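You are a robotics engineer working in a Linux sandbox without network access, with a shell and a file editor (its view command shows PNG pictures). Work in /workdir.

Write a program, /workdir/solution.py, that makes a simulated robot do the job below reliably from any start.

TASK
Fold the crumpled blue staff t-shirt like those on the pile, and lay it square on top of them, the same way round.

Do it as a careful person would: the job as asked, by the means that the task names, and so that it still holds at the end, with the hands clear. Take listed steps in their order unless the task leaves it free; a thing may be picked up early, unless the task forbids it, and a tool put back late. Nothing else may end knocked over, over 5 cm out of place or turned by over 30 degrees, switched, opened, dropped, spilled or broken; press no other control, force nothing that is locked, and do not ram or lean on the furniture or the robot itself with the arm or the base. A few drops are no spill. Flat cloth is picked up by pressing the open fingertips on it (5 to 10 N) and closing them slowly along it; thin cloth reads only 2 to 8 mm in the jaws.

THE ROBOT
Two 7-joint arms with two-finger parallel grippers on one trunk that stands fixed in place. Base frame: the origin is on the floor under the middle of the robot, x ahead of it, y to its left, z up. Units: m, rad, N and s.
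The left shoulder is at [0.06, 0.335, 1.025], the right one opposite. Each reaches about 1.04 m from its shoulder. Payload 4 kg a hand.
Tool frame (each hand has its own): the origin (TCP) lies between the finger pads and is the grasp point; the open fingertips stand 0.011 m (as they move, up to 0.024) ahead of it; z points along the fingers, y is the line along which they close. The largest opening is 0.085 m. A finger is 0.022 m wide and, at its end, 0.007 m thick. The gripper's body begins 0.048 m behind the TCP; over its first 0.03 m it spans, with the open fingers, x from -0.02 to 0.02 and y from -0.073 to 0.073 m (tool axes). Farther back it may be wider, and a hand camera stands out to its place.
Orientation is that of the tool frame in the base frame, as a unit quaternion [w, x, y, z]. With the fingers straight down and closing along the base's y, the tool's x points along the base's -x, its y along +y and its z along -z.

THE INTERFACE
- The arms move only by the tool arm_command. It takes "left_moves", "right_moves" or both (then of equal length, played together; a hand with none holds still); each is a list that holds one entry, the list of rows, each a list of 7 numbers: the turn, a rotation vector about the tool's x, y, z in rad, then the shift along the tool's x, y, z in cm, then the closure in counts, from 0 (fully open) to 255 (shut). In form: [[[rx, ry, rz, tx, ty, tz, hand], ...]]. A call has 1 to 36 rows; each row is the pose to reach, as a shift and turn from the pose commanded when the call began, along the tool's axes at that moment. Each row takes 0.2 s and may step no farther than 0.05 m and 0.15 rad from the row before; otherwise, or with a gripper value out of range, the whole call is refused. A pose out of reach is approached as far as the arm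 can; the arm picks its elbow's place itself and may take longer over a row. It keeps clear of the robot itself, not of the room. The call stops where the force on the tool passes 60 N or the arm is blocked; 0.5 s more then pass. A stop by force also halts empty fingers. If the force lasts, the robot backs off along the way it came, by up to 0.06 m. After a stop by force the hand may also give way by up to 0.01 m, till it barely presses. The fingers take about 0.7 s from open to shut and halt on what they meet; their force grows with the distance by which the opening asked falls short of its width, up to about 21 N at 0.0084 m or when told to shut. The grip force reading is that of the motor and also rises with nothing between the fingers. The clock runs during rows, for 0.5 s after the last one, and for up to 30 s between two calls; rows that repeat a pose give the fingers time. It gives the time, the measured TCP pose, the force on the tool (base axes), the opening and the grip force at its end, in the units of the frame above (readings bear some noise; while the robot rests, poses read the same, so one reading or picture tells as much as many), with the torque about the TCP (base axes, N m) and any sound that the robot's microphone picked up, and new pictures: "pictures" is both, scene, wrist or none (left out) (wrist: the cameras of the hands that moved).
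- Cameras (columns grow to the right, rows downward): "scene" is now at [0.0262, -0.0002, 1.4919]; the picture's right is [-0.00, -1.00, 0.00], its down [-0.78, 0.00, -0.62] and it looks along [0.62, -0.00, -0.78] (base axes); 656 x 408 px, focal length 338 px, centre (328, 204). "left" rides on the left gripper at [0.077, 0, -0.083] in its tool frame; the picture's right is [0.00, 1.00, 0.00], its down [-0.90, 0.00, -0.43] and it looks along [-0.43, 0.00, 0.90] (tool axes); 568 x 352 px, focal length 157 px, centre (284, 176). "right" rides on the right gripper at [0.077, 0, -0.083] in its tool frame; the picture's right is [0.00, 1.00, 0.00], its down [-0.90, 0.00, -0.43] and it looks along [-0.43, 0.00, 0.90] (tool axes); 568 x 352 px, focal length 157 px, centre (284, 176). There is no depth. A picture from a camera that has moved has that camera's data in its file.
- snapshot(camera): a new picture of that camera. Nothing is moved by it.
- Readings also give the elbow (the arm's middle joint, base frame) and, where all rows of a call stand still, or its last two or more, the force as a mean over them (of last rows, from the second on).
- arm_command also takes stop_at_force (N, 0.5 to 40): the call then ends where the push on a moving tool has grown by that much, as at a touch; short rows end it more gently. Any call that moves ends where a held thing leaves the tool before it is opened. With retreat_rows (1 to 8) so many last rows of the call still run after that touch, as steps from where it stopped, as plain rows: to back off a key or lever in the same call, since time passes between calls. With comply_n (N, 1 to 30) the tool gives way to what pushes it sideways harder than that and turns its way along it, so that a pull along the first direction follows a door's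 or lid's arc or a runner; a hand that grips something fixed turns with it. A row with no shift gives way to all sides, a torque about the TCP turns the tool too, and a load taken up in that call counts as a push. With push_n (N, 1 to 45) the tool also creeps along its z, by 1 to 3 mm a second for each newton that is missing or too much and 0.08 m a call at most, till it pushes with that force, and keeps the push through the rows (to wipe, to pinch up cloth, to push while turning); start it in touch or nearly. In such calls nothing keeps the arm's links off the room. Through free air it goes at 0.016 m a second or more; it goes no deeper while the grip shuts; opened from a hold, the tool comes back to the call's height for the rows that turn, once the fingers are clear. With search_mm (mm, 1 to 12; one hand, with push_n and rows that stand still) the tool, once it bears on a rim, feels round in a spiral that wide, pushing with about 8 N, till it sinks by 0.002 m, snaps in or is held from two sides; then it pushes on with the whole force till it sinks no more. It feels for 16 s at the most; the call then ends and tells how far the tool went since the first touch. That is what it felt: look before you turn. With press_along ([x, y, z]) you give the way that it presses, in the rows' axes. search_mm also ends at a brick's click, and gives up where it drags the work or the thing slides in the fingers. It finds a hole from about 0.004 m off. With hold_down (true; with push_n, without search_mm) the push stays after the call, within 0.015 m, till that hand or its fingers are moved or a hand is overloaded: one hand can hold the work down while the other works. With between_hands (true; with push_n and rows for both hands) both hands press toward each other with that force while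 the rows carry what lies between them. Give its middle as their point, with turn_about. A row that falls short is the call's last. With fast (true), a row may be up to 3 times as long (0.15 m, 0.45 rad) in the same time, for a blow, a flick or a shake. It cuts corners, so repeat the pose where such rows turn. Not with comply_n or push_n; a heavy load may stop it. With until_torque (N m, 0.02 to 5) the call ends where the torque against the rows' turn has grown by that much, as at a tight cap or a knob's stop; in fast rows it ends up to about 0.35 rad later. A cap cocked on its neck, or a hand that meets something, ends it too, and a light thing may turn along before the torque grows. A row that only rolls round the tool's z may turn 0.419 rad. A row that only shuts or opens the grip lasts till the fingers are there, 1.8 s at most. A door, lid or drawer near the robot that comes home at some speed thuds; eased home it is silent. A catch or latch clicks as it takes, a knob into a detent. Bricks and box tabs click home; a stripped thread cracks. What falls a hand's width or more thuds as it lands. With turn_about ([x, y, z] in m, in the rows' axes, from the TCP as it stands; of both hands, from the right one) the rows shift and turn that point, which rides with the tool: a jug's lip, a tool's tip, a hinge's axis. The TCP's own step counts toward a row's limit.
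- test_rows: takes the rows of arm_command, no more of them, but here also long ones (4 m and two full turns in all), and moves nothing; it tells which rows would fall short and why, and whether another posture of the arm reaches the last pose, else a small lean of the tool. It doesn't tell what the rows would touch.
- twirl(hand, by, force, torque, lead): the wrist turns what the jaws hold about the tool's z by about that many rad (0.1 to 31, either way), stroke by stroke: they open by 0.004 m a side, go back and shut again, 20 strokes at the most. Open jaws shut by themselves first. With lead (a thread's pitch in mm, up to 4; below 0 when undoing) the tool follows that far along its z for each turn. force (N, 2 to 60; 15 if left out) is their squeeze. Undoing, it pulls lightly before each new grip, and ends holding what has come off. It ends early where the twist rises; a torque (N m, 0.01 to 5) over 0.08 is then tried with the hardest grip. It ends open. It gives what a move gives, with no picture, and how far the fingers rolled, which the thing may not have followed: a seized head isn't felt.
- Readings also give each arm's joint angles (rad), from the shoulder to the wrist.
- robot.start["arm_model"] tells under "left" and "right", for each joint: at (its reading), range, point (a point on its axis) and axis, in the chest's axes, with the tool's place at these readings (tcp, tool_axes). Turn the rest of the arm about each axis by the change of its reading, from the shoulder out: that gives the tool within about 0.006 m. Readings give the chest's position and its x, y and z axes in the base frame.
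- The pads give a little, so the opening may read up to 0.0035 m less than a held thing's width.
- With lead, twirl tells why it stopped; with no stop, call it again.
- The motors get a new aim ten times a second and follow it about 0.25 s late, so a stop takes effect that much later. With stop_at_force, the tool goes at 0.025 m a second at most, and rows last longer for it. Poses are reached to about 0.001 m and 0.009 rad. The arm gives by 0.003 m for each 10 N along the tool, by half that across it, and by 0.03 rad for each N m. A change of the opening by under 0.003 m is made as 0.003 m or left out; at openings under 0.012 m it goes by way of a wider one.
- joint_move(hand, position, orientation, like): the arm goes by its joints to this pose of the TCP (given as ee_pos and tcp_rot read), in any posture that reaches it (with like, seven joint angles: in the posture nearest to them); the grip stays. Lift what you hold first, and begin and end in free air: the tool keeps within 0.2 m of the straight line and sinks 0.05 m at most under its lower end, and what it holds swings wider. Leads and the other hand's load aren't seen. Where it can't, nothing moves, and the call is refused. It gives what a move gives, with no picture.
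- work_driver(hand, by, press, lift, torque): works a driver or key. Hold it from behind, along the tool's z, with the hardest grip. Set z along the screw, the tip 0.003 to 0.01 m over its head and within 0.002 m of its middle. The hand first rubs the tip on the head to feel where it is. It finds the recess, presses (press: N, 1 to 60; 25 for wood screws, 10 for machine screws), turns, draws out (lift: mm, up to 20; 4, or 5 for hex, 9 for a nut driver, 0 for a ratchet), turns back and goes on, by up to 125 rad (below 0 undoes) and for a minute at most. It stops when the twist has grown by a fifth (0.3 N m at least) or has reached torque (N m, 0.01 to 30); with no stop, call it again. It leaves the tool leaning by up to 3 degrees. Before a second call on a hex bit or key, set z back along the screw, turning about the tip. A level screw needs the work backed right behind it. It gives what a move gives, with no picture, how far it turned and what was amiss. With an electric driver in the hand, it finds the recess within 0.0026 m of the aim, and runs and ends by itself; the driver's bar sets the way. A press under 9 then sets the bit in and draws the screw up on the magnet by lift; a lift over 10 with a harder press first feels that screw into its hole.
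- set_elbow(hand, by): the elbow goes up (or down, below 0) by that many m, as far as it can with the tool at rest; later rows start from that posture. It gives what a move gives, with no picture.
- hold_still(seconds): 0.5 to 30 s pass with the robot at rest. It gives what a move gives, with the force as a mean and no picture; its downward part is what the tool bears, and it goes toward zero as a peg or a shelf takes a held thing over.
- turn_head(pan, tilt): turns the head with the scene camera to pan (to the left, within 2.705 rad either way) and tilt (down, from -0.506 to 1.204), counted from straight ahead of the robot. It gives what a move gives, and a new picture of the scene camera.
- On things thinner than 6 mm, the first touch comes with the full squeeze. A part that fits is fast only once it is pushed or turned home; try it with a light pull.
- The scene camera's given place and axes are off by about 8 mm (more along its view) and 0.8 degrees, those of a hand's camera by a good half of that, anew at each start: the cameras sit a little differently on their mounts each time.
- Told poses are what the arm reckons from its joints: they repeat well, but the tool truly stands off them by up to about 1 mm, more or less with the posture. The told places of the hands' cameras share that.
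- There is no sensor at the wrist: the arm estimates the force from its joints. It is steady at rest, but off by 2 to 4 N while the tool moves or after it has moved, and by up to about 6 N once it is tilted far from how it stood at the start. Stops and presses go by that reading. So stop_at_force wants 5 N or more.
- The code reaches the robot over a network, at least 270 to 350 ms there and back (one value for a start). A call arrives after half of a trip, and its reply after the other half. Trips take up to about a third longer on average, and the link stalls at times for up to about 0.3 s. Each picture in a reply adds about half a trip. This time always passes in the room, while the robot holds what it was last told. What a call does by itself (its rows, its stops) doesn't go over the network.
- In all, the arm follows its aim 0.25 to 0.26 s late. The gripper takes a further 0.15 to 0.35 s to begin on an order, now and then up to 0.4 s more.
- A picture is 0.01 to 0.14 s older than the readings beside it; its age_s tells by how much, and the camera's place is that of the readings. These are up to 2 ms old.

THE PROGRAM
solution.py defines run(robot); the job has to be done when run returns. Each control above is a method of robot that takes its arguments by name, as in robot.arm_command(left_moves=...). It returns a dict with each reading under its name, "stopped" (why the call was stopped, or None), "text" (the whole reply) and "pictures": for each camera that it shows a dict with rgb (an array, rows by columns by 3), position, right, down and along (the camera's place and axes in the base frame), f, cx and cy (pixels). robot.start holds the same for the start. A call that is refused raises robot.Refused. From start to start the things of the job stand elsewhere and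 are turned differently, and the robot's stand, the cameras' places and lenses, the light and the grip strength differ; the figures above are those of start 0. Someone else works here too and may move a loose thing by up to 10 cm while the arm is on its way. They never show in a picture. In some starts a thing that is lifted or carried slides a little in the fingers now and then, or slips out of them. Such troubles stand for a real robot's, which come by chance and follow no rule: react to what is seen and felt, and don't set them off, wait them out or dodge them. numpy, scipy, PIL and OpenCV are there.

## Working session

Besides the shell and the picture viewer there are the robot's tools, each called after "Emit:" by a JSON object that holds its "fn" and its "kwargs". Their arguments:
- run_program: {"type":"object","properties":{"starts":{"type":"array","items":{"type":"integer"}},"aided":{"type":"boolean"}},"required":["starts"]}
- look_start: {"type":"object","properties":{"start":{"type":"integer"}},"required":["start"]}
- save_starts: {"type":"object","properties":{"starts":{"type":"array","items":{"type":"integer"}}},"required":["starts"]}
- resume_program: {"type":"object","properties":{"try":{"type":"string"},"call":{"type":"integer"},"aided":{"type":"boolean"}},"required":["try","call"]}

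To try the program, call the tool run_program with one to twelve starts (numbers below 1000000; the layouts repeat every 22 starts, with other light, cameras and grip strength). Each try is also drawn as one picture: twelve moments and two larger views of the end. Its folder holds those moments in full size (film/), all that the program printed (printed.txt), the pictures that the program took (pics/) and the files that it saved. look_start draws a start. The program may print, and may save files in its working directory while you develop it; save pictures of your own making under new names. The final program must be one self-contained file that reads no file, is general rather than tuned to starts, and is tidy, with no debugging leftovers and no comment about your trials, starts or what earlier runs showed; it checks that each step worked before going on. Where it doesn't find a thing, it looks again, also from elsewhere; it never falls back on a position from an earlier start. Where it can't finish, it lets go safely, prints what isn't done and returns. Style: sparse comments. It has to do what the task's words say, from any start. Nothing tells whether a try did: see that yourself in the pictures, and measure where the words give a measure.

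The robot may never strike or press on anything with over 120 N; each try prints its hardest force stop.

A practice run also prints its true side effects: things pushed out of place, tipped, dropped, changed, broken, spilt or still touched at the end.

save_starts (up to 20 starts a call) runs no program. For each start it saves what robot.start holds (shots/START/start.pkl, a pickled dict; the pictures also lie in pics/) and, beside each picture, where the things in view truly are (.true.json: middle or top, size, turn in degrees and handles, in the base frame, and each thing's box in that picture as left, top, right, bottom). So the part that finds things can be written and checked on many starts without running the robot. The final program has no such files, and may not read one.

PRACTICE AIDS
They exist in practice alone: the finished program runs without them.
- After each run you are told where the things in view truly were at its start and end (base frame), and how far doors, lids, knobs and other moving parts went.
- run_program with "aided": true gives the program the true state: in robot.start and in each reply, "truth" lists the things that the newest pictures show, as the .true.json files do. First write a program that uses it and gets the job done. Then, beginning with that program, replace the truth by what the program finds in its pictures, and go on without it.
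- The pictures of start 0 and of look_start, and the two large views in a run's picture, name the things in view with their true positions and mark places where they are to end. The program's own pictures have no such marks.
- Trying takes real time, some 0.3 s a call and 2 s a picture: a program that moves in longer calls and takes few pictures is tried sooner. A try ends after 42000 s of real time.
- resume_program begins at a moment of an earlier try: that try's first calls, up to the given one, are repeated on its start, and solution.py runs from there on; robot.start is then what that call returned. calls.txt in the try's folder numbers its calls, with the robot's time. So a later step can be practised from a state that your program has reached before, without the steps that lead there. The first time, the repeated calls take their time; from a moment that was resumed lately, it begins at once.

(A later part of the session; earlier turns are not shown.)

```bash
cd /workdir; ls; ls dev; cat dev/base.py; cat dev/e11.py
```

```text
dev
pics
runs
shots
solution.py
start0
base.py
chain.py
chain2.py
chain3.py
chain4.py
chain5.py
e1.py
e10.py
e11.py
e2.py
e3.py
e4.py
e5.py
e6.py
e7.py
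e8.py
e9.py
mock.py
mont.py
show.py
sw.py
vis.py
import time
import numpy as np
import cv2
from scipy.spatial.transform import Rotation as Rot

HANDS = ("left", "right")
SIDE = {"left": 1, "right": -1}
SHOULDER = {h: np.array([0.06, 0.335 * s, 1.025]) for h, s in SIDE.items()}
UPPER_ARM, FOREARM, HAND_LEN = 0.421, 0.314, 0.31
TIP = 0.016
DOWN = np.diag([-1.0, 1.0, -1.0])
SHUT = 255


def unit(v):
    v = np.asarray(v, float)
    return v / (np.linalg.norm(v) + 1e-12)


def rotvec(v):
    return Rot.from_rotvec(v).as_matrix()


def log(R):
    return Rot.from_matrix(R).as_rotvec()


def frame(yaw, lean=(0.0, 0.0)):
    """Fingers down and rolled by yaw, then leaning by a vector (rad) that tells where they point."""
    return rotvec([lean[1], -lean[0], 0]) @ rotvec([0, 0, yaw]) @ DOWN


def reachable_lean(hand, p, lean):
    """The given lean, plus the least lean away from the shoulder with which the arm reaches p."""
    d = np.asarray(p, float) - SHOULDER[hand]
    leans = np.asarray(lean) + np.outer(np.arange(0, 2.4, 0.004), unit(d[:2]))
    a = np.linalg.norm(leans, axis=1)
    along = np.c_[leans * np.sinc(a / np.pi)[:, None], -np.cos(a)]
    wrist = d - (HAND_LEN + TIP) * along
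    span, flat = np.linalg.norm(wrist, axis=1), np.linalg.norm(wrist[:, :2], axis=1)
    rise = np.arctan2(wrist[:, 2], flat) - np.arccos(np.clip((span ** 2 + FOREARM ** 2 - UPPER_ARM ** 2) / (2 * span * FOREARM), -1, 1))
    forearm = np.c_[wrist[:, :2] * (np.cos(rise) / flat)[:, None], np.sin(rise)]
    bend = np.arccos(np.clip((forearm * along).sum(1), -1, 1))
    return leans[np.argmin(np.maximum(span - 0.715, 0) + 0.1 * np.maximum(bend - 1.75, 0))]


class Rig:
    """Moves the hands through waypoints [x, y, z, yaw, closure, lean x, lean y]."""

    def __init__(self, robot):
        self.robot = robot
        self.read = dict(robot.start)
        self.t0 = time.time()
        self.cmd, self.at = {}, {}
        for h in HANDS:
            p, R = self.cmd[h] = self.pose(h)
            lean = np.arccos(np.clip(-R[2, 2], -1, 1)) * unit(R[:2, 2])
            flat = frame(0, lean).T @ R
            yaw = -np.arctan2(flat[1, 0], flat[0, 0])
            yaw = (yaw * SIDE[h] + 0.6) % (2 * np.pi) * SIDE[h] - 0.6 * SIDE[h]
            grip = SHUT if self.gap(h) < 0.015 else np.clip(SHUT * (1 - self.gap(h) / 0.085), 0, SHUT)
            self.at[h] = np.array([*p, yaw, grip, *lean])

    def take(self, reply):
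        self.read.update(reply)
        return reply

    def pose(self, h):
        w, x, y, z = self.read[h + "_tcp_rot"]
        R = Rot.from_quat([x, y, z, w]).as_matrix()
        return np.array(self.read[h + "_ee_pos"]) + TIP * R[:, 2], R

    def gap(self, h):
        return self.read[h + "_finger_gap"]

    def force(self, h):
        return np.array(self.read[h + "_force"], float)

    def turn_of(self, h, s):
        return frame(s[3], reachable_lean(h, s[:3], s[5:]))

    def rows(self, paths, scale):
        """The paths as rows from the commanded poses, with steps that are too long split."""
        table = []
        for h, path in paths.items():
            p0, R0 = self.cmd[h]
            rows = [np.r_[np.zeros(6), self.at[h][4]]]
            for s in path:
                R = self.turn_of(h, s)
                turn, shift = log(R0.T @ R), R0.T @ (s[:3] - p0 - TIP * (R[:, 2] - R0[:, 2]))
                turn = min((turn, turn - 2 * np.pi * unit(turn)), key=lambda t: np.linalg.norm(t - rows[-1][:3]))
                rows.append(np.r_[turn, 100 * shift, s[4]])
            table.append(rows)
        table, out = np.array(table), []
        for a, b in zip(table.swapaxes(0, 1), table.swapaxes(0, 1)[1:]):
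            turn = (Rot.from_rotvec(a[:, :3]).inv() * Rot.from_rotvec(b[:, :3])).magnitude().max()
            n = int(max(turn / 0.145, np.linalg.norm((b - a)[:, 3:6], axis=1).max() / 4.9) / scale) + 1
            out += [a + (b - a) * (i + 1) / n for i in range(n)]
        return {h + "_moves": [[[*map(float, r[i, :6]), int(round(r[i, 6]))] for r in out]] for i, h in enumerate(paths)}

    def play(self, paths, pictures=None, **options):
        """Runs the paths (hand -> one state a row) until they end or the robot stops."""
        n = len(next(iter(paths.values())))
        size = int(np.ceil(n / np.ceil(n / 30)))
        for i in range(0, n, size):
            parts = {h: np.array(path[i:i + size]) for h, path in paths.items()}
            if pictures and i + size >= n:
                options["pictures"] = pictures
            reply = self.take(self.robot.arm_command(**self.rows(parts, 3 if options.get("fast") else 1), **options))
            for h, part in parts.items():
                s, (p, R) = part[-1].copy(), self.pose(h)
                self.cmd[h] = s[:3].copy(), self.turn_of(h, s)
                if reply["stopped"] or "push_n" in options or np.linalg.norm(p - s[:3]) > 0.025:
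                    if reply["stopped"]:
                        s = part[::-1][np.argmin(np.linalg.norm(part[::-1, :3] - p, axis=1))].copy()
                    s[:3] = p
                    self.cmd[h] = p, (R if np.linalg.norm(log(self.turn_of(h, s).T @ R)) > 0.02 else self.turn_of(h, s))
                self.at[h] = s
            if reply["stopped"]:
                break
        return reply

    def plan(self, ways, step=0.047, turn=0.135):
        """Rows through the legs of both hands in step. A leg is a dict with p, dp, z, yaw, grip, lean, rows, step."""
        at = {h: self.at[h].copy() for h in ways}
        paths = {h: [] for h in ways}
        for k in range(max(map(len, ways.values()))):
            to, least, pace = {}, 1, step
            for h, way in ways.items():
                leg, s = way[k] if k < len(way) else {}, at[h].copy()
                if "p" in leg:
                    s[:len(leg["p"])] = leg["p"]
                s[:3] += leg.get("dp", 0)
                s[2], s[3], s[4] = leg.get("z", s[2]), leg.get("yaw", s[3]), leg.get("grip", s[4])
                s[5:] = leg.get("lean", s[5:])
                to[h], least, pace = s, max(least, leg.get("rows", 1)), min(pace, leg.get("step", pace))
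            u = np.linspace(0, 1, 41)
            cost = np.full(40, 1e-6)
            for h in ways:
                line = at[h] + np.outer(u, to[h] - at[h])
                turns = Rot.from_matrix([self.turn_of(h, s) for s in line])
                cost = np.maximum.reduce([cost, np.linalg.norm(np.diff(line[:, :3], axis=0), axis=1) / pace,
                                          (turns[:-1].inv() * turns[1:]).magnitude() / turn])
            total = np.r_[0, np.cumsum(cost)]
            n = max(least, int(np.ceil(total[-1] - 1e-3)))
            for f in np.interp(np.arange(1, n + 1) / n, total / total[-1], u):
                for h in ways:
                    paths[h].append(at[h] + f * (to[h] - at[h]))
            at = to
        return paths

    def move(self, left=None, right=None, **options):
        ways = {h: w if isinstance(w, list) else [w] for h, w in zip(HANDS, (left, right)) if w is not None}
        scale = 3 if options.get("fast") else 1
        return self.play(self.plan(ways, 0.046 * scale, 0.125 * scale), **options)

    def say(self, tag, r=None):
        s = f"[{tag}] t={self.read['clock']:.1f} real={time.time() - self.t0:.0f} {(self.read['stopped'] or '')[:70]}"
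        for h in HANDS:
            s += f"\n   {h[0]} p={np.round(self.pose(h)[0], 3).tolist()} F={np.round(self.force(h), 1).tolist()} gap={self.gap(h):.4f} gf={self.read[h + '_gripper_force']}"
        for t in self.read.get('truth', []):
            if 'staff' in t['name']:
                s += f"\n   own={t.get('own_corners')} neck={t.get('neck')} open={t.get('lies_open')} top={t.get('top_z')}"
        print(s)


def shirt(g):
    return [t for t in g.read['truth'] if 'staff' in t['name']][0]


def own(g):
    return np.array(shirt(g)['own_corners'])


def pinch(g, z=0.7485, open_=130, lean=(0, 0), push=6, **spots):
    g.move(**{h: [dict(p=[*xy, z + 0.05], yaw=yaw, grip=open_, lean=lean)] for h, (xy, yaw) in spots.items()})
    g.move(**{h: [dict(z=z, step=0.03)] for h in spots})
    g.say('down')
    g.move(**{h: dict(grip=SHUT, rows=2) for h in spots}, push_n=push)
    g.say('pinch')


def both(g, legs, **k):
    return g.move(left=legs('left'), right=legs('right'), **k)


def which(robot):
    xs = [(0.4334, 0.1536), (0.4855, 0.2454), (0.4849, 0.2454), (0.4115, 0.205), (0.4947, 0.2246), (0.5061, 0.1962)]
    return int(np.argmin([np.linalg.norm(np.array(robot.start['left_ee_pos'][:2]) - x) for x in xs]))

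PI = np.pi

def piles(g):
    g.take(g.robot.snapshot(camera='scene'))
    print([(t['centre'], t.get('turn_deg'), t.get('size')) if 'centre' in t else t for t in g.read['truth'] if 'folded' in t['name']])


def run(robot):
    g = Rig(robot)
    g.move(left=dict(p=[0.5, 0.55, 1.0]), right=dict(p=[0.71, -0.70, 0.87], yaw=-PI / 2))
    g.take(robot.snapshot(camera='scene')); print([t for t in g.read['truth'] if 'folded' in t['name']])
    g.move(right=[dict(z=0.745, step=0.03)])
    g.say('down')
    g.move(right=dict(dp=[0, 0.18, 0], step=0.02), stop_at_force=20, pictures='both')
    g.say('pushed')
    g.move(right=[dict(dp=[0, -0.02, 0]), dict(z=0.9)])
    piles(g)
    def go(tag, L, R, **k):
        t = g.read['clock']
        g.move(left=L, right=R, **k)
        print(tag, round(g.read['clock'] - t, 1), [np.round(1000 * (g.pose(h)[0] - d['p'])).tolist() for h, d in zip(HANDS, (L, R))], g.read['left_elbow'], g.read['right_elbow'], g.read['text'].split('clock')[0][:300].replace('\n', ' '))
    a = -0.65
    go('Apinch', dict(p=[0.55, 0.13, 0.87], yaw=PI + a, grip=255), dict(p=[0.78, -0.045, 0.87], yaw=a, grip=255), pictures='scene')
    go('up', dict(p=[0.55, 0.1, 1.2], yaw=PI + a / 2), dict(p=[0.82, 0.0, 1.2], yaw=a / 2), pictures='scene')
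    go('over', dict(p=[0.545, -0.2, 1.08], yaw=PI, lean=[0.3, -0.4]), dict(p=[0.835, -0.2, 1.08], yaw=0), pictures='scene')
    go('mid', dict(p=[0.545, -0.33, 0.95]), dict(p=[0.835, -0.33, 0.95]), pictures='scene')
    go('laid', dict(p=[0.545, -0.49, 0.81]), dict(p=[0.835, -0.49, 0.81]), pictures='scene')
    go('B0', dict(p=[0.545, -0.235, 0.86], lean=[0.35, 0]), dict(p=[0.835, -0.235, 0.86]))
    go('B', dict(p=[0.545, -0.235, 0.80], lean=[0.35, 0]), dict(p=[0.835, -0.235, 0.80]), pictures='both')
    go('Bv', dict(p=[0.545, -0.235, 0.80], lean=[0.15, 0]), dict(p=[0.835, -0.235, 0.80]), pictures='scene')
    go('Bup', dict(p=[0.545, -0.44, 1.01], lean=[0.3, -0.4]), dict(p=[0.835, -0.44, 1.01]), pictures='scene')
    go('Bdown', dict(p=[0.545, -0.21, 0.81], lean=[0.3, 0]), dict(p=[0.835, -0.21, 0.81]))
    g.move(left=[dict(z=0.9), dict(p=[0.5, 0.55, 1.0], lean=[0, 0])], right=[dict(z=0.9), dict(p=[0.71, -0.17, 0.87], yaw=-PI / 2, grip=0)])
    piles(g)
    g.move(right=[dict(z=0.745, step=0.03)])
    g.say('down')
    g.move(right=dict(dp=[0, -0.178, 0], step=0.02), pictures='both')
    g.say('pushed')
    g.move(right=[dict(dp=[0, 0.02, 0]), dict(z=0.9)])
    piles(g)
```

```bash
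cd /workdir; cat dev/e10.py; cat dev/e5.py; cat dev/vis.py; cat dev/show.py; cat dev/mont.py; cat dev/mock.py
```

```text
def run(robot):
    g = Rig(robot)
    g.move(left=dict(p=[0.6, 0.36, 0.93], yaw=PI / 2), right=dict(p=[0.52, -0.1, 0.93], yaw=-PI / 2))
    pinch(g, left=([0.658, 0.390], PI / 2 - 0.1), right=([0.602, -0.077], -PI / 2 - 0.2))
    g.move(left=[dict(dp=[0.01, 0, 0.02]), dict(p=[0.75, 0.36, 0.905], yaw=PI / 2), dict(p=[0.965, 0.36, 1.285])],
           right=[dict(dp=[0.01, 0, 0.02]), dict(p=[0.72, -0.15, 0.905], yaw=-PI / 2), dict(p=[0.965, -0.235, 1.285])])
    g.say('up')
    g.move(left=dict(dp=[0, 0.025, 0], step=0.005), right=dict(dp=[0, -0.025, 0]), stop_at_force=5)
    g.say('stretched')
    y = {h: g.at[h][1] - 0.002 * SIDE[h] for h in HANDS}
    both(g, lambda h: [dict(p=[1.03, y[h], 1.27]), dict(p=[1.015, y[h], 1.22]), dict(p=[0.56, y[h], 0.795]), dict(p=[0.505, y[h], 0.756], step=0.03)])
    g.say('laid')
    both(g, lambda h: [dict(grip=150), dict(dp=[-0.025, 0.01 * SIDE[h], 0.01]), dict(dp=[0, 0, 0.1]), dict(p=[0.5, 0.55 * SIDE[h], 1.0])], pictures='scene')
    g.say('A')
    c, neck = own(g)[:, :2], np.array(shirt(g)['neck'][:2])
    e = unit(c[1] - c[0]); u = np.array([-e[1], e[0]])
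    hem = c[1] - 0.082 * e + 0.02 * u
    top = neck + 0.15 * e - 0.025 * u
    print(e, hem, top)
    e = unit(top - hem); u = e.copy(); e = np.array([e[1], -e[0]])
    a = np.arctan2(e[1], e[0])
    g.move(left=dict(p=[*top, 0.9]), right=dict(p=[*hem, 0.9]))
    pinch(g, left=(top, PI / 2 + a), right=(hem, -PI / 2 + a))
    P = {'left': top, 'right': hem}
    both(g, lambda h: [dict(p=[*(P[h] - 0.01 * e), 0.77]), dict(p=[*(P[h] - 0.215 * e), 0.97])])
    g.say('up')
    both(g, lambda h: dict(dp=[*(0.016 * SIDE[h] * u), 0], step=0.004), stop_at_force=5, pictures='scene')
    g.say('stretched')
    P = {h: g.at[h][:2] + 0.215 * e - 0.001 * SIDE[h] * u for h in HANDS}
    both(g, lambda h: [dict(p=[*(P[h] - 0.215 * e), 0.95]), dict(p=[*(P[h] - 0.05 * e), 0.79]), dict(p=[*(P[h] + 0.025 * e), 0.758], step=0.03)])
    g.say('laid')
    both(g, lambda h: [dict(grip=150), dict(dp=[0.025, 0.01 * SIDE[h], 0.01]), dict(dp=[0, 0, 0.1]), dict(p=[0.5, 0.55 * SIDE[h], 1.0])], pictures='scene')
    g.say('B')
    print(shirt(g))

    neck = np.array(shirt(g)['neck'][:2])
    mid = neck - 0.345 * u + 0.008 * e
    near, far = mid - 0.122 * e, mid + 0.122 * e
    lean = 0.43 * e
    g.move(left=dict(p=[*near, 0.9], yaw=PI + a, lean=lean), right=dict(p=[*far, 0.9], yaw=-PI + a, lean=lean))
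    pinch(g, lean=lean, left=(near, PI + a), right=(far, -PI + a))
    both(g, lambda h: [dict(dp=[0, 0, 0.03]), dict(dp=[0, 0.02, 0.09])], pictures='both')
    g.say('lifted')
    Y = {'left': -0.378, 'right': -0.63}
    g.move(left=dict(p=[0.49, 0.12, 1.15], yaw=PI, lean=[0.43, 0]), right=dict(p=[0.742, 0.12, 1.15], yaw=-PI, lean=[0.43, 0]), pictures='both')
    g.say('up')
    g.move(left=[dict(p=[0.52, -0.05, 1.18], yaw=0.75 * PI), dict(p=[0.56, Y['left'], 1.18], yaw=PI / 2)],
           right=[dict(p=[0.70, -0.228, 1.18], yaw=-1.25 * PI), dict(p=[0.56, Y['right'], 1.18], yaw=-1.5 * PI)], pictures='both')
    g.say('turned')
    go = lambda *pts, **k: both(g, lambda h: [dict(p=[x, Y[h], z], lean=easy_lean(h, [x, Y[h], z])) for x, z in pts], **k)
    for k in 'ab':
        swing(g, SW[k], Y, wait=1.0, pictures='both')
        g.say('swing ' + k)
        go((0.66, 0.93), (0.68, 1.17))
        if k == 'a':
            swing(g, SW['a'][:7], Y, wait=0.5)
            for i in range(7):
                r = robot.test_rows(left_moves=[[[0, 0, 0, 0, 0, 0, 255]]])
                print([t.get('neck') for t in r['truth'] if 'staff' in t['name']], r['text'][:80].replace('\n', ' '))
    go((0.795, 1.17), pictures='both')
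    g.say('far')
    go((0.795, 1.10), (0.775, 1.02), (0.70, 0.92), (0.58, 0.825), pictures='both')
    g.say('static')
    go((0.66, 0.93), (0.68, 1.17))
    swing(g, SW['b'], Y, wait=1.0)
    g.say('swing b')
    both(g, lambda h: dict(p=[0.54, Y[h], 0.803], lean=[0, -0.43] if h == 'left' else [0, 0], step=0.02), pictures='both')
    g.say('down')
    both(g, lambda h: [dict(grip=150), dict(dp=[-0.02, 0.01 * SIDE[h], 0.01]), dict(dp=[0, 0, 0.1]), dict(p=[0.45, -0.2 + 0.5 * SIDE[h], 1.05])], pictures='scene')
    g.take(robot.turn_head(pan=-0.6, tilt=0.8))
    g.say('end')
    print(shirt(g))

def pinch2(g, z=0.765, open_=130, rows=3, **spots):
    g.move(**{h: [dict(p=[*xy, z + 0.05], yaw=yaw, grip=open_)] for h, (xy, yaw) in spots.items()})
    g.move(**{h: [dict(z=z, step=0.03)] for h in spots})
    g.say('down')
    r = g.move(**{h: dict(grip=SHUT, rows=rows) for h in spots}, push_n=7, pictures='wrist')
    print(r['text'].split('tilt')[-1][:400])
    g.say('pinch')


def run(robot):
    g = Rig(robot)
    g.move(left=dict(p=[0.6, 0.36, 0.95], yaw=PI / 2), right=dict(p=[0.52, -0.1, 0.95], yaw=-PI / 2), pictures='wrist')
    pinch2(g, rows=1, left=([0.605, 0.375], PI / 2), right=([0.52, -0.06], -PI / 2 - 0.2))
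    g.move(left=[dict(p=[0.6, 0.37, 0.85]), dict(p=[0.46, 0.35, 1.28])], right=[dict(p=[0.52, -0.08, 0.85]), dict(p=[0.46, -0.19, 1.28], yaw=-PI / 2)], pictures='scene')
    g.say('up')
    g.move(left=dict(dp=[0, 0.05, 0], step=0.005), right=dict(dp=[0, -0.05, 0]), stop_at_force=5, pictures='scene')
    g.say('stretched')
    yl, yr = g.at['left'][1] - 0.004, g.at['right'][1] + 0.004
    g.move(left=[dict(p=[0.43, yl, 1.15]), dict(p=[0.7, yl, 0.92]), dict(p=[0.96, yl, 0.80]), dict(z=0.775)],
           right=[dict(p=[0.43, yr, 1.15]), dict(p=[0.7, yr, 0.92]), dict(p=[0.96, yr, 0.80]), dict(z=0.775)], pictures='scene')
    g.say('laid')
    g.move(left=[dict(grip=150), dict(dp=[0.0, 0.02, 0.1]), dict(p=[0.6, 0.62, 1.05])], right=[dict(grip=150), dict(dp=[0, -0.02, 0.1]), dict(p=[0.6, -0.6, 1.05])], pictures='scene')
    g.say('end')
import numpy as np, cv2, json, pickle
from PIL import Image
def load(p):
    d=json.load(open(p.replace('.png','.json')))
    d={k:(np.array(v) if isinstance(v,list) else v) for k,v in d.items()}
    d['rgb']=np.array(Image.open(p).convert('RGB')); return d
def proj(pic,P):
    d=np.asarray(P,float)-pic['position']
    z=d@pic['along']
    return np.stack([pic['cx']+pic['f']*(d@pic['right'])/z,pic['cy']+pic['f']*(d@pic['down'])/z],-1)
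def top(pic,z=0.742,x=(0.3,1.3),y=(-0.9,0.8),res=0.002,grid=True):
    xs=np.arange(x[1],x[0],-res); ys=np.arange(y[1],y[0],-res)
    X,Y=np.meshgrid(xs,ys,indexing='ij')
    uv=proj(pic,np.stack([X,Y,np.full_like(X,z)],-1)).astype(np.float32)
    im=cv2.remap(pic['rgb'],uv[...,0]-.5,uv[...,1]-.5,cv2.INTER_CUBIC)
    if grid:
        for gx in np.arange(np.ceil(x[0]*10)/10,x[1],0.1):
            r=int(round((x[1]-gx)/res))
            cv2.putText(im,f'{gx:.1f}',(0,r+4),0,0.4,(255,255,0),1)
            for gy in np.arange(np.ceil(y[0]*10)/10,y[1],0.1):
                c=int(round((y[1]-gy)/res)); cv2.circle(im,(c,r),1,(255,0,0),-1)
        for gy in np.arange(np.ceil(y[0]*10)/10,y[1],0.1):
            c=int(round((y[1]-gy)/res)); cv2.putText(im,f'{gy:.1f}',(c-12,12),0,0.4,(255,255,0),1)
    return im
import sys,glob
from vis import *
from mont import mont
# show.py run topIdx small1,small2,...   (indices among saved pictures, by name)
run=glob.glob(f'/workdir/runs/{sys.argv[1]}*')[0]
fs=sorted(glob.glob(run+'/pics/*.png'))
print(' '.join(f.split('/')[-1][:-4] for f in fs))
sc=[f for f in fs if 'scene' in f]
pick=lambda s: sc[int(s)] if s.lstrip('-').isdigit() else f'{run}/pics/{s}.png'
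rows=[]
if sys.argv[2]!='x':
    tops=[top(load(pick(s)),x=(0.4,1.2),y=(-0.72,0.56),res=0.0016) for s in sys.argv[2].split(',')]
    if len(tops)%2: tops.append(tops[0]*0)
    rows+=[np.hstack(tops[i:i+2]) for i in range(0,len(tops),2)]
if len(sys.argv)>3:
    W=rows[0].shape[1] if rows else 1600
    ims=[cv2.resize(load(pick(s))['rgb'],(W//3,W//3*408//656),interpolation=cv2.INTER_AREA) for s in sys.argv[3].split(',')]
    while len(ims)%3: ims.append(ims[0]*0)
    for i in range(0,len(ims),3):
        r=np.hstack(ims[i:i+3]); rows.append(np.pad(r,((0,0),(0,W-r.shape[1]),(0,0))))
Image.fromarray(np.vstack(rows)).save('/workdir/pics/t.png')
import sys
from PIL import Image, ImageDraw
def mont(files,out,cols=2,scale=1.0):
    ims=[Image.open(f).convert('RGB') for f in files]
    W=int(max(i.width for i in ims)*scale);H=int(max(i.height for i in ims)*scale)
    im=Image.new('RGB',(W*cols,H*((len(ims)+cols-1)//cols)))
    for k,i in enumerate(ims):
        i=i.resize((int(i.width*scale),int(i.height*scale)),Image.LANCZOS)
        ImageDraw.Draw(i).text((3,3),files[k].split('/')[-1],fill=(255,255,0))
        im.paste(i,((k%cols)*W,(k//cols)*H))
    im.save(out)
if __name__=='__main__':
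    mont(sys.argv[3:],'/workdir/pics/m.png',int(sys.argv[1]),float(sys.argv[2]))
import pickle, json, numpy as np, sys
from scipy.spatial.transform import Rotation as Rot
class Mock:
    class Refused(Exception): pass
    def __init__(s,i):
        s.start=pickle.load(open(f'/workdir/shots/{i}/start.pkl','rb'))
        s.start['truth']=json.load(open(f'/workdir/shots/{i}/pics/000_scene.true.json'))['things']
        s.r=dict(s.start); s.n=0
    def arm_command(s,**k):
        m=3 if k.get('fast') else 1
        for h in ('left','right'):
            if h+'_moves' not in k: continue
            rows=np.array(k[h+'_moves'][0],float); assert 1<=len(rows)<=36
            a=np.vstack([np.zeros(7),rows]); R=Rot.from_rotvec(a[:,:3])
            dt=(R[:-1].inv()*R[1:]).magnitude().max(); dp=np.linalg.norm(np.diff(a[:,3:6],axis=0),axis=1).max()
            if dt>0.15*m or dp>5*m: print('REFUSED',h,dt,dp)
            w,x,y,z=s.r[h+'_tcp_rot']; R0=Rot.from_quat([x,y,z,w])
            s.r[h+'_ee_pos']=list(s.r[h+'_ee_pos']+R0.apply(rows[-1,3:6]/100))
            x,y,z,w=(R0*R[-1]).as_quat(); s.r[h+'_tcp_rot']=[w,x,y,z]
            s.r[h+'_finger_gap']=max(0.004,0.085*(1-rows[-1,6]/255))
        s.r['clock']+=0.2*len(rows)+0.9
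        return dict(s.r)
    def turn_head(s,**k): return dict(s.r)
    def hold_still(s,**k): return dict(s.r)
    def test_rows(s,**k): return dict(s.r,text='')
    def snapshot(s,**k): return dict(s.r)
if __name__=='__main__':
    sys.path.insert(0,'/workdir'); import solution
    for i in sys.argv[1:]: solution.run(Mock(int(i)))
```

View /workdir/start0/pics/000_scene.png

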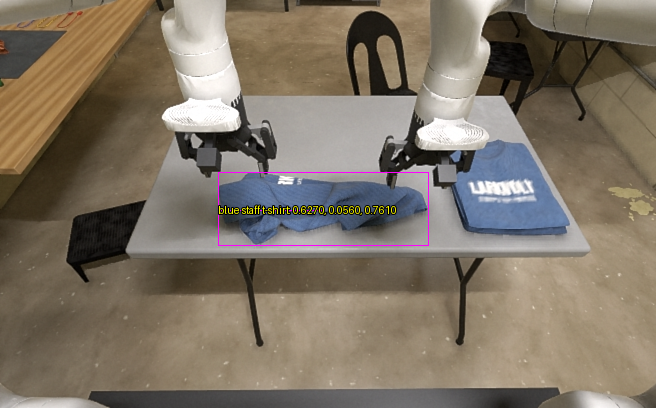

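```bash
cd /workdir; sed -i 's/dict(p=\[0.71, -0.17, 0.87\]/dict(p=[0.71, -0.18, 0.87]/; s/dp=\[0, -0.178, 0\]/dp=[0, -0.168, 0]/' dev/e11.py; cat dev/base.py dev/e11.py > solution.py; python3 -c "import ast;ast.parse(open('solution.py').read())"
```

```text
(no output)
```

Emit:
{"fn": "resume_program", "kwargs": {"try": "006_start0", "call": 11, "aided": true}}

```text
start 0: the program ran to its end; ended at 105 s after 22 calls; force stops 0; side effects: none; picture: runs/015_start0/film.png
truly, at the start (base frame, m): blue staff t-shirt middle [0.627, 0.056, 0.761], its own corners (two of the hem, then the upper outer ends) [[0.542, -0.045, 0.742], [0.545, -0.078, 0.742], [0.507, 0.159, 0.742], [0.59, 0.282, 0.747]], the middle of its top edge [0.721, 0.218, 0.745], 27% lying open
truly, at the end (base frame, m): blue staff t-shirt middle [0.785, 0.187, 0.747], its own corners (two of the hem, then the upper outer ends) [[0.493, -0.074, 0.749], [0.942, -0.173, 0.754], [1.08, 0.309, 0.755], [0.467, 0.363, 0.738]], the middle of its top edge [0.797, 0.426, 0.742], 79% lying open; folded blue t-shirt middle [0.701, -0.504, 0.769], turned -89.0 degrees; folded blue t-shirt middle [0.71, -0.503, 0.749], turned -91.0 degrees
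 0.762]}]
[down] t=50.9 real=5 
   l p=[0.5, 0.55, 1.001] F=[-0.2, 2.3, -0.2] gap=0.0652 gf=0.0
   r p=[0.708, -0.701, 0.745] F=[-0.9, 0.4, 4.5] gap=0.0652 gf=0.1
   own=[[0.493, -0.074, 0.749], [0.942, -0.173, 0.754], [1.08, 0.309, 0.755], [0.467, 0.363, 0.738]] neck=[0.797, 0.426, 0.742] open=0.79 top=0.781
[pushed] t=58.9 real=20 
   l p=[0.5, 0.55, 1.001] F=[-0.6, 2.1, 0.2] gap=0.0652 gf=0.0
   r p=[0.709, -0.521, 0.744] F=[-1.7, -0.4, 1.1] gap=0.0652 gf=0.0
   own=[[0.493, -0.074, 0.749], [0.942, -0.173, 0.754], [1.08, 0.309, 0.755], [0.467, 0.363, 0.738]] neck=[0.797, 0.426, 0.742] open=0.79 top=0.781
[([0.707, -0.362, 0.769], None, [0.286, 0.372, 0.02]), ([0.712, -0.367, 0.749], None, [0.286, 0.372, 0.02])]
Apinch 4.3 [[1.0, 0.0, 1.0], [1.0, -1.0, -2.0]] [0.3119, 0.261, 1.3541] [0.4282, -0.216, 1.1929] 
up 3.6 [[2.0, 0.0, 0.0], [4.0, -1.0, -3.0]] [0.2351, 0.264, 1.402] [0.3468, -0.2401, 1.319] 
over 3.4 [[2.0, 1.0, 1.0], [2.0, -0.0, -1.0]] [0.2459, 0.161, 1.362] [0.388, -0.3082, 1.287] 
mid 1.9 [[2.0, 0.0, 2.0], [1.0, -1.0, -1.0]] [0.275, 0.053, 1.258] [0.425, -0.3631, 1.2322] 
laid 3.6 [[2.0, 1.0, -0.0], [-1.0, -1.0, -2.0]] [0.2631, -0.027, 1.116] [0.4441, -0.4949, 1.079] 
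B0 2.4 [[2.0, -0.0, 1.0], [1.0, -3.0, -2.0]] [0.2551, 0.018, 1.2279] [0.471, -0.3629, 1.108] 
B 1.4 [[2.0, 0.0, 1.0], [1.0, -2.0, -2.0]] [0.259, 0.007, 1.2059] [0.4757, -0.364, 1.0768] 
Bv 1.8 [[1.0, -0.0, 1.0], [1.0, -2.0, -2.0]] [0.3018, 0.0191, 1.172] [0.476, -0.3651, 1.077] 
Bup 3.1 [[3.0, 0.0, 1.0], [0.0, -1.0, -2.0]] [0.2529, 0.0201, 1.2341] [0.4239, -0.4649, 1.1879] 
Bdown 3.3 [[2.0, -1.0, 2.0], [1.0, -2.0, -1.0]] [0.267, 0.0238, 1.226] [0.4771, -0.3508, 1.0799] 
[([0.707, -0.362, 0.769], None, [0.286, 0.372, 0.02]), ([0.712, -0.367, 0.749], None, [0.286, 0.372, 0.02])]
[down] t=97.7 real=61 
   l p=[0.5, 0.549, 1.002] F=[0.0, 2.0, -0.2] gap=0.0000 gf=16.2
   r p=[0.71, -0.182, 0.744] F=[-2.4, 0.7, 1.2] gap=0.0852 gf=0.1
   own=[[0.493, -0.074, 0.749], [0.942, -0.173, 0.754], [1.08, 0.309, 0.755], [0.467, 0.363, 0.738]] neck=[0.797, 0.426, 0.742] open=0.79 top=0.781
[pushed] t=101.1 real=67 
   l p=[0.5, 0.549, 1.002] F=[0.0, 2.1, -0.4] gap=0.0000 gf=16.7
   r p=[0.71, -0.348, 0.744] F=[-0.4, -0.5, 1.9] gap=0.0852 gf=0.1
   own=[[0.493, -0.074, 0.749], [0.942, -0.173, 0.754], [1.08, 0.309, 0.755], [0.467, 0.363, 0.738]] neck=[0.797, 0.426, 0.742] open=0.79 top=0.781
[([0.701, -0.504, 0.769], None, [0.286, 0.372, 0.02]), ([0.71, -0.503, 0.749], None, [0.286, 0.372, 0.02])]
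```

View /workdir/runs/015_start0/film.png

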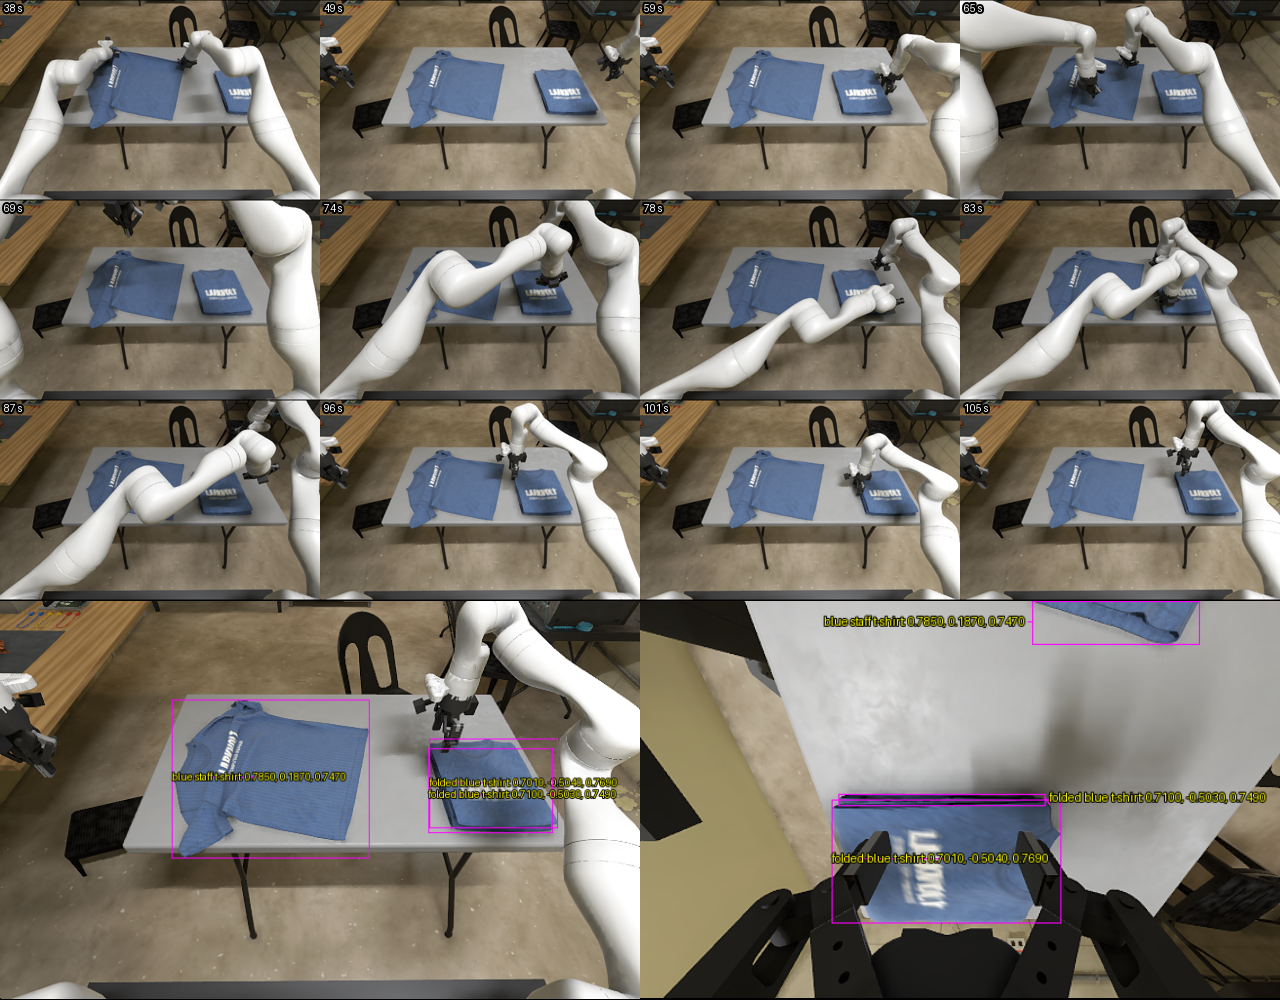

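```bash
cd /workdir; cat runs/007_start0/calls.txt | cut -c1-150; tail -8 runs/007_start0/printed.txt; cat runs/014_start0/calls.txt | cut -c1-120; cd dev; python3 show.py 007 -1
```

```text
1 5.9 s arm_command
2 7.7 s arm_command
3 15.2 s arm_command
4 19.6 s arm_command
5 22.5 s arm_command
6 25.1 s arm_command
7 29.1 s arm_command
8 30.9 s arm_command
9 32.5 s arm_command
10 38.0 s arm_command
11 44.6 s arm_command
12 49.3 s arm_command
13 51.3 s arm_command
14 52.5 s arm_command
15 58.4 s arm_command
16 62.7 s arm_command
17 65.7 s arm_command
18 70.7 s arm_command
19 76.0 s arm_command
[laid] t=70.7 real=303 
   l p=[0.96, 0.396, 0.772] F=[0.9, 1.0, 1.3] gap=0.0032 gf=20.5
   r p=[0.959, -0.236, 0.77] F=[-1.0, 1.2, -0.4] gap=0.0036 gf=20.9
   own=[[0.967, -0.248, 0.742], [0.557, -0.211, 0.741], [0.465, 0.323, 0.737], [0.849, 0.301, 0.749]] neck=[0.827, 0.442, 0.742] open=0.84 top=0.77
[end] t=76.0 real=342 
   l p=[0.599, 0.619, 1.045] F=[-0.1, 1.4, 0.5] gap=0.0352 gf=0.0
   r p=[0.598, -0.6, 1.046] F=[-1.4, 1.3, 2.0] gap=0.0348 gf=0.0
   own=[[0.971, -0.244, 0.746], [0.557, -0.211, 0.741], [0.466, 0.323, 0.738], [0.847, 0.298, 0.749]] neck=[0.829, 0.439, 0.742] open=0.86 top=0.763
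1 5.9 s arm_command
2 7.7 s arm_command
3 15.2 s arm_command
4 19.6 s arm_command
5 22.5 s arm_command
6 25.1 s arm_command
7 29.1 s arm_command
8 30.9 s arm_command
9 32.5 s arm_command
10 38.0 s arm_command
11 44.6 s arm_command
12 49.3 s arm_command
13 51.7 s arm_command
14 53.0 s arm_command
15 60.0 s arm_command
16 64.5 s arm_command
17 66.3 s arm_command
18 72.1 s arm_command
19 78.0 s arm_command
20 81.0 s arm_command
21 83.4 s arm_command
22 84.6 s arm_command
23 92.1 s arm_command
24 95.3 s arm_command
25 97.7 s arm_command
26 100.8 s arm_command
27 106.3 s arm_command
28 111.1 s arm_command
29 113.3 s arm_command
30 114.5 s arm_command
31 121.4 s arm_command
32 123.8 s arm_command
33 126.6 s arm_command
34 132.6 s arm_command
35 135.5 s arm_command
36 137.4 s hold_still
37 140.6 s arm_command
38 144.6 s arm_command
39 146.3 s arm_command
40 147.7 s hold_still
41 150.1 s arm_command
42 150.4 s test_rows
43 150.7 s test_rows
44 151.1 s test_rows
45 151.4 s test_rows
46 151.7 s test_rows
47 152.1 s test_rows
48 152.4 s test_rows
49 154.6 s arm_command
50 156.4 s hold_still
51 160.2 s arm_command
52 164.2 s arm_command
53 166.8 s arm_command
54 171.3 s arm_command
55 174.5 s arm_command
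56 175.8 s arm_command
57 177.6 s hold_still
58 181.6 s arm_command
59 183.8 s arm_command
60 190.6 s arm_command
61 192.5 s turn_head
017_left 017_right 017_scene 018_left 018_right 022_left 022_right 024_scene 025_scene 026_scene 027_scene
```

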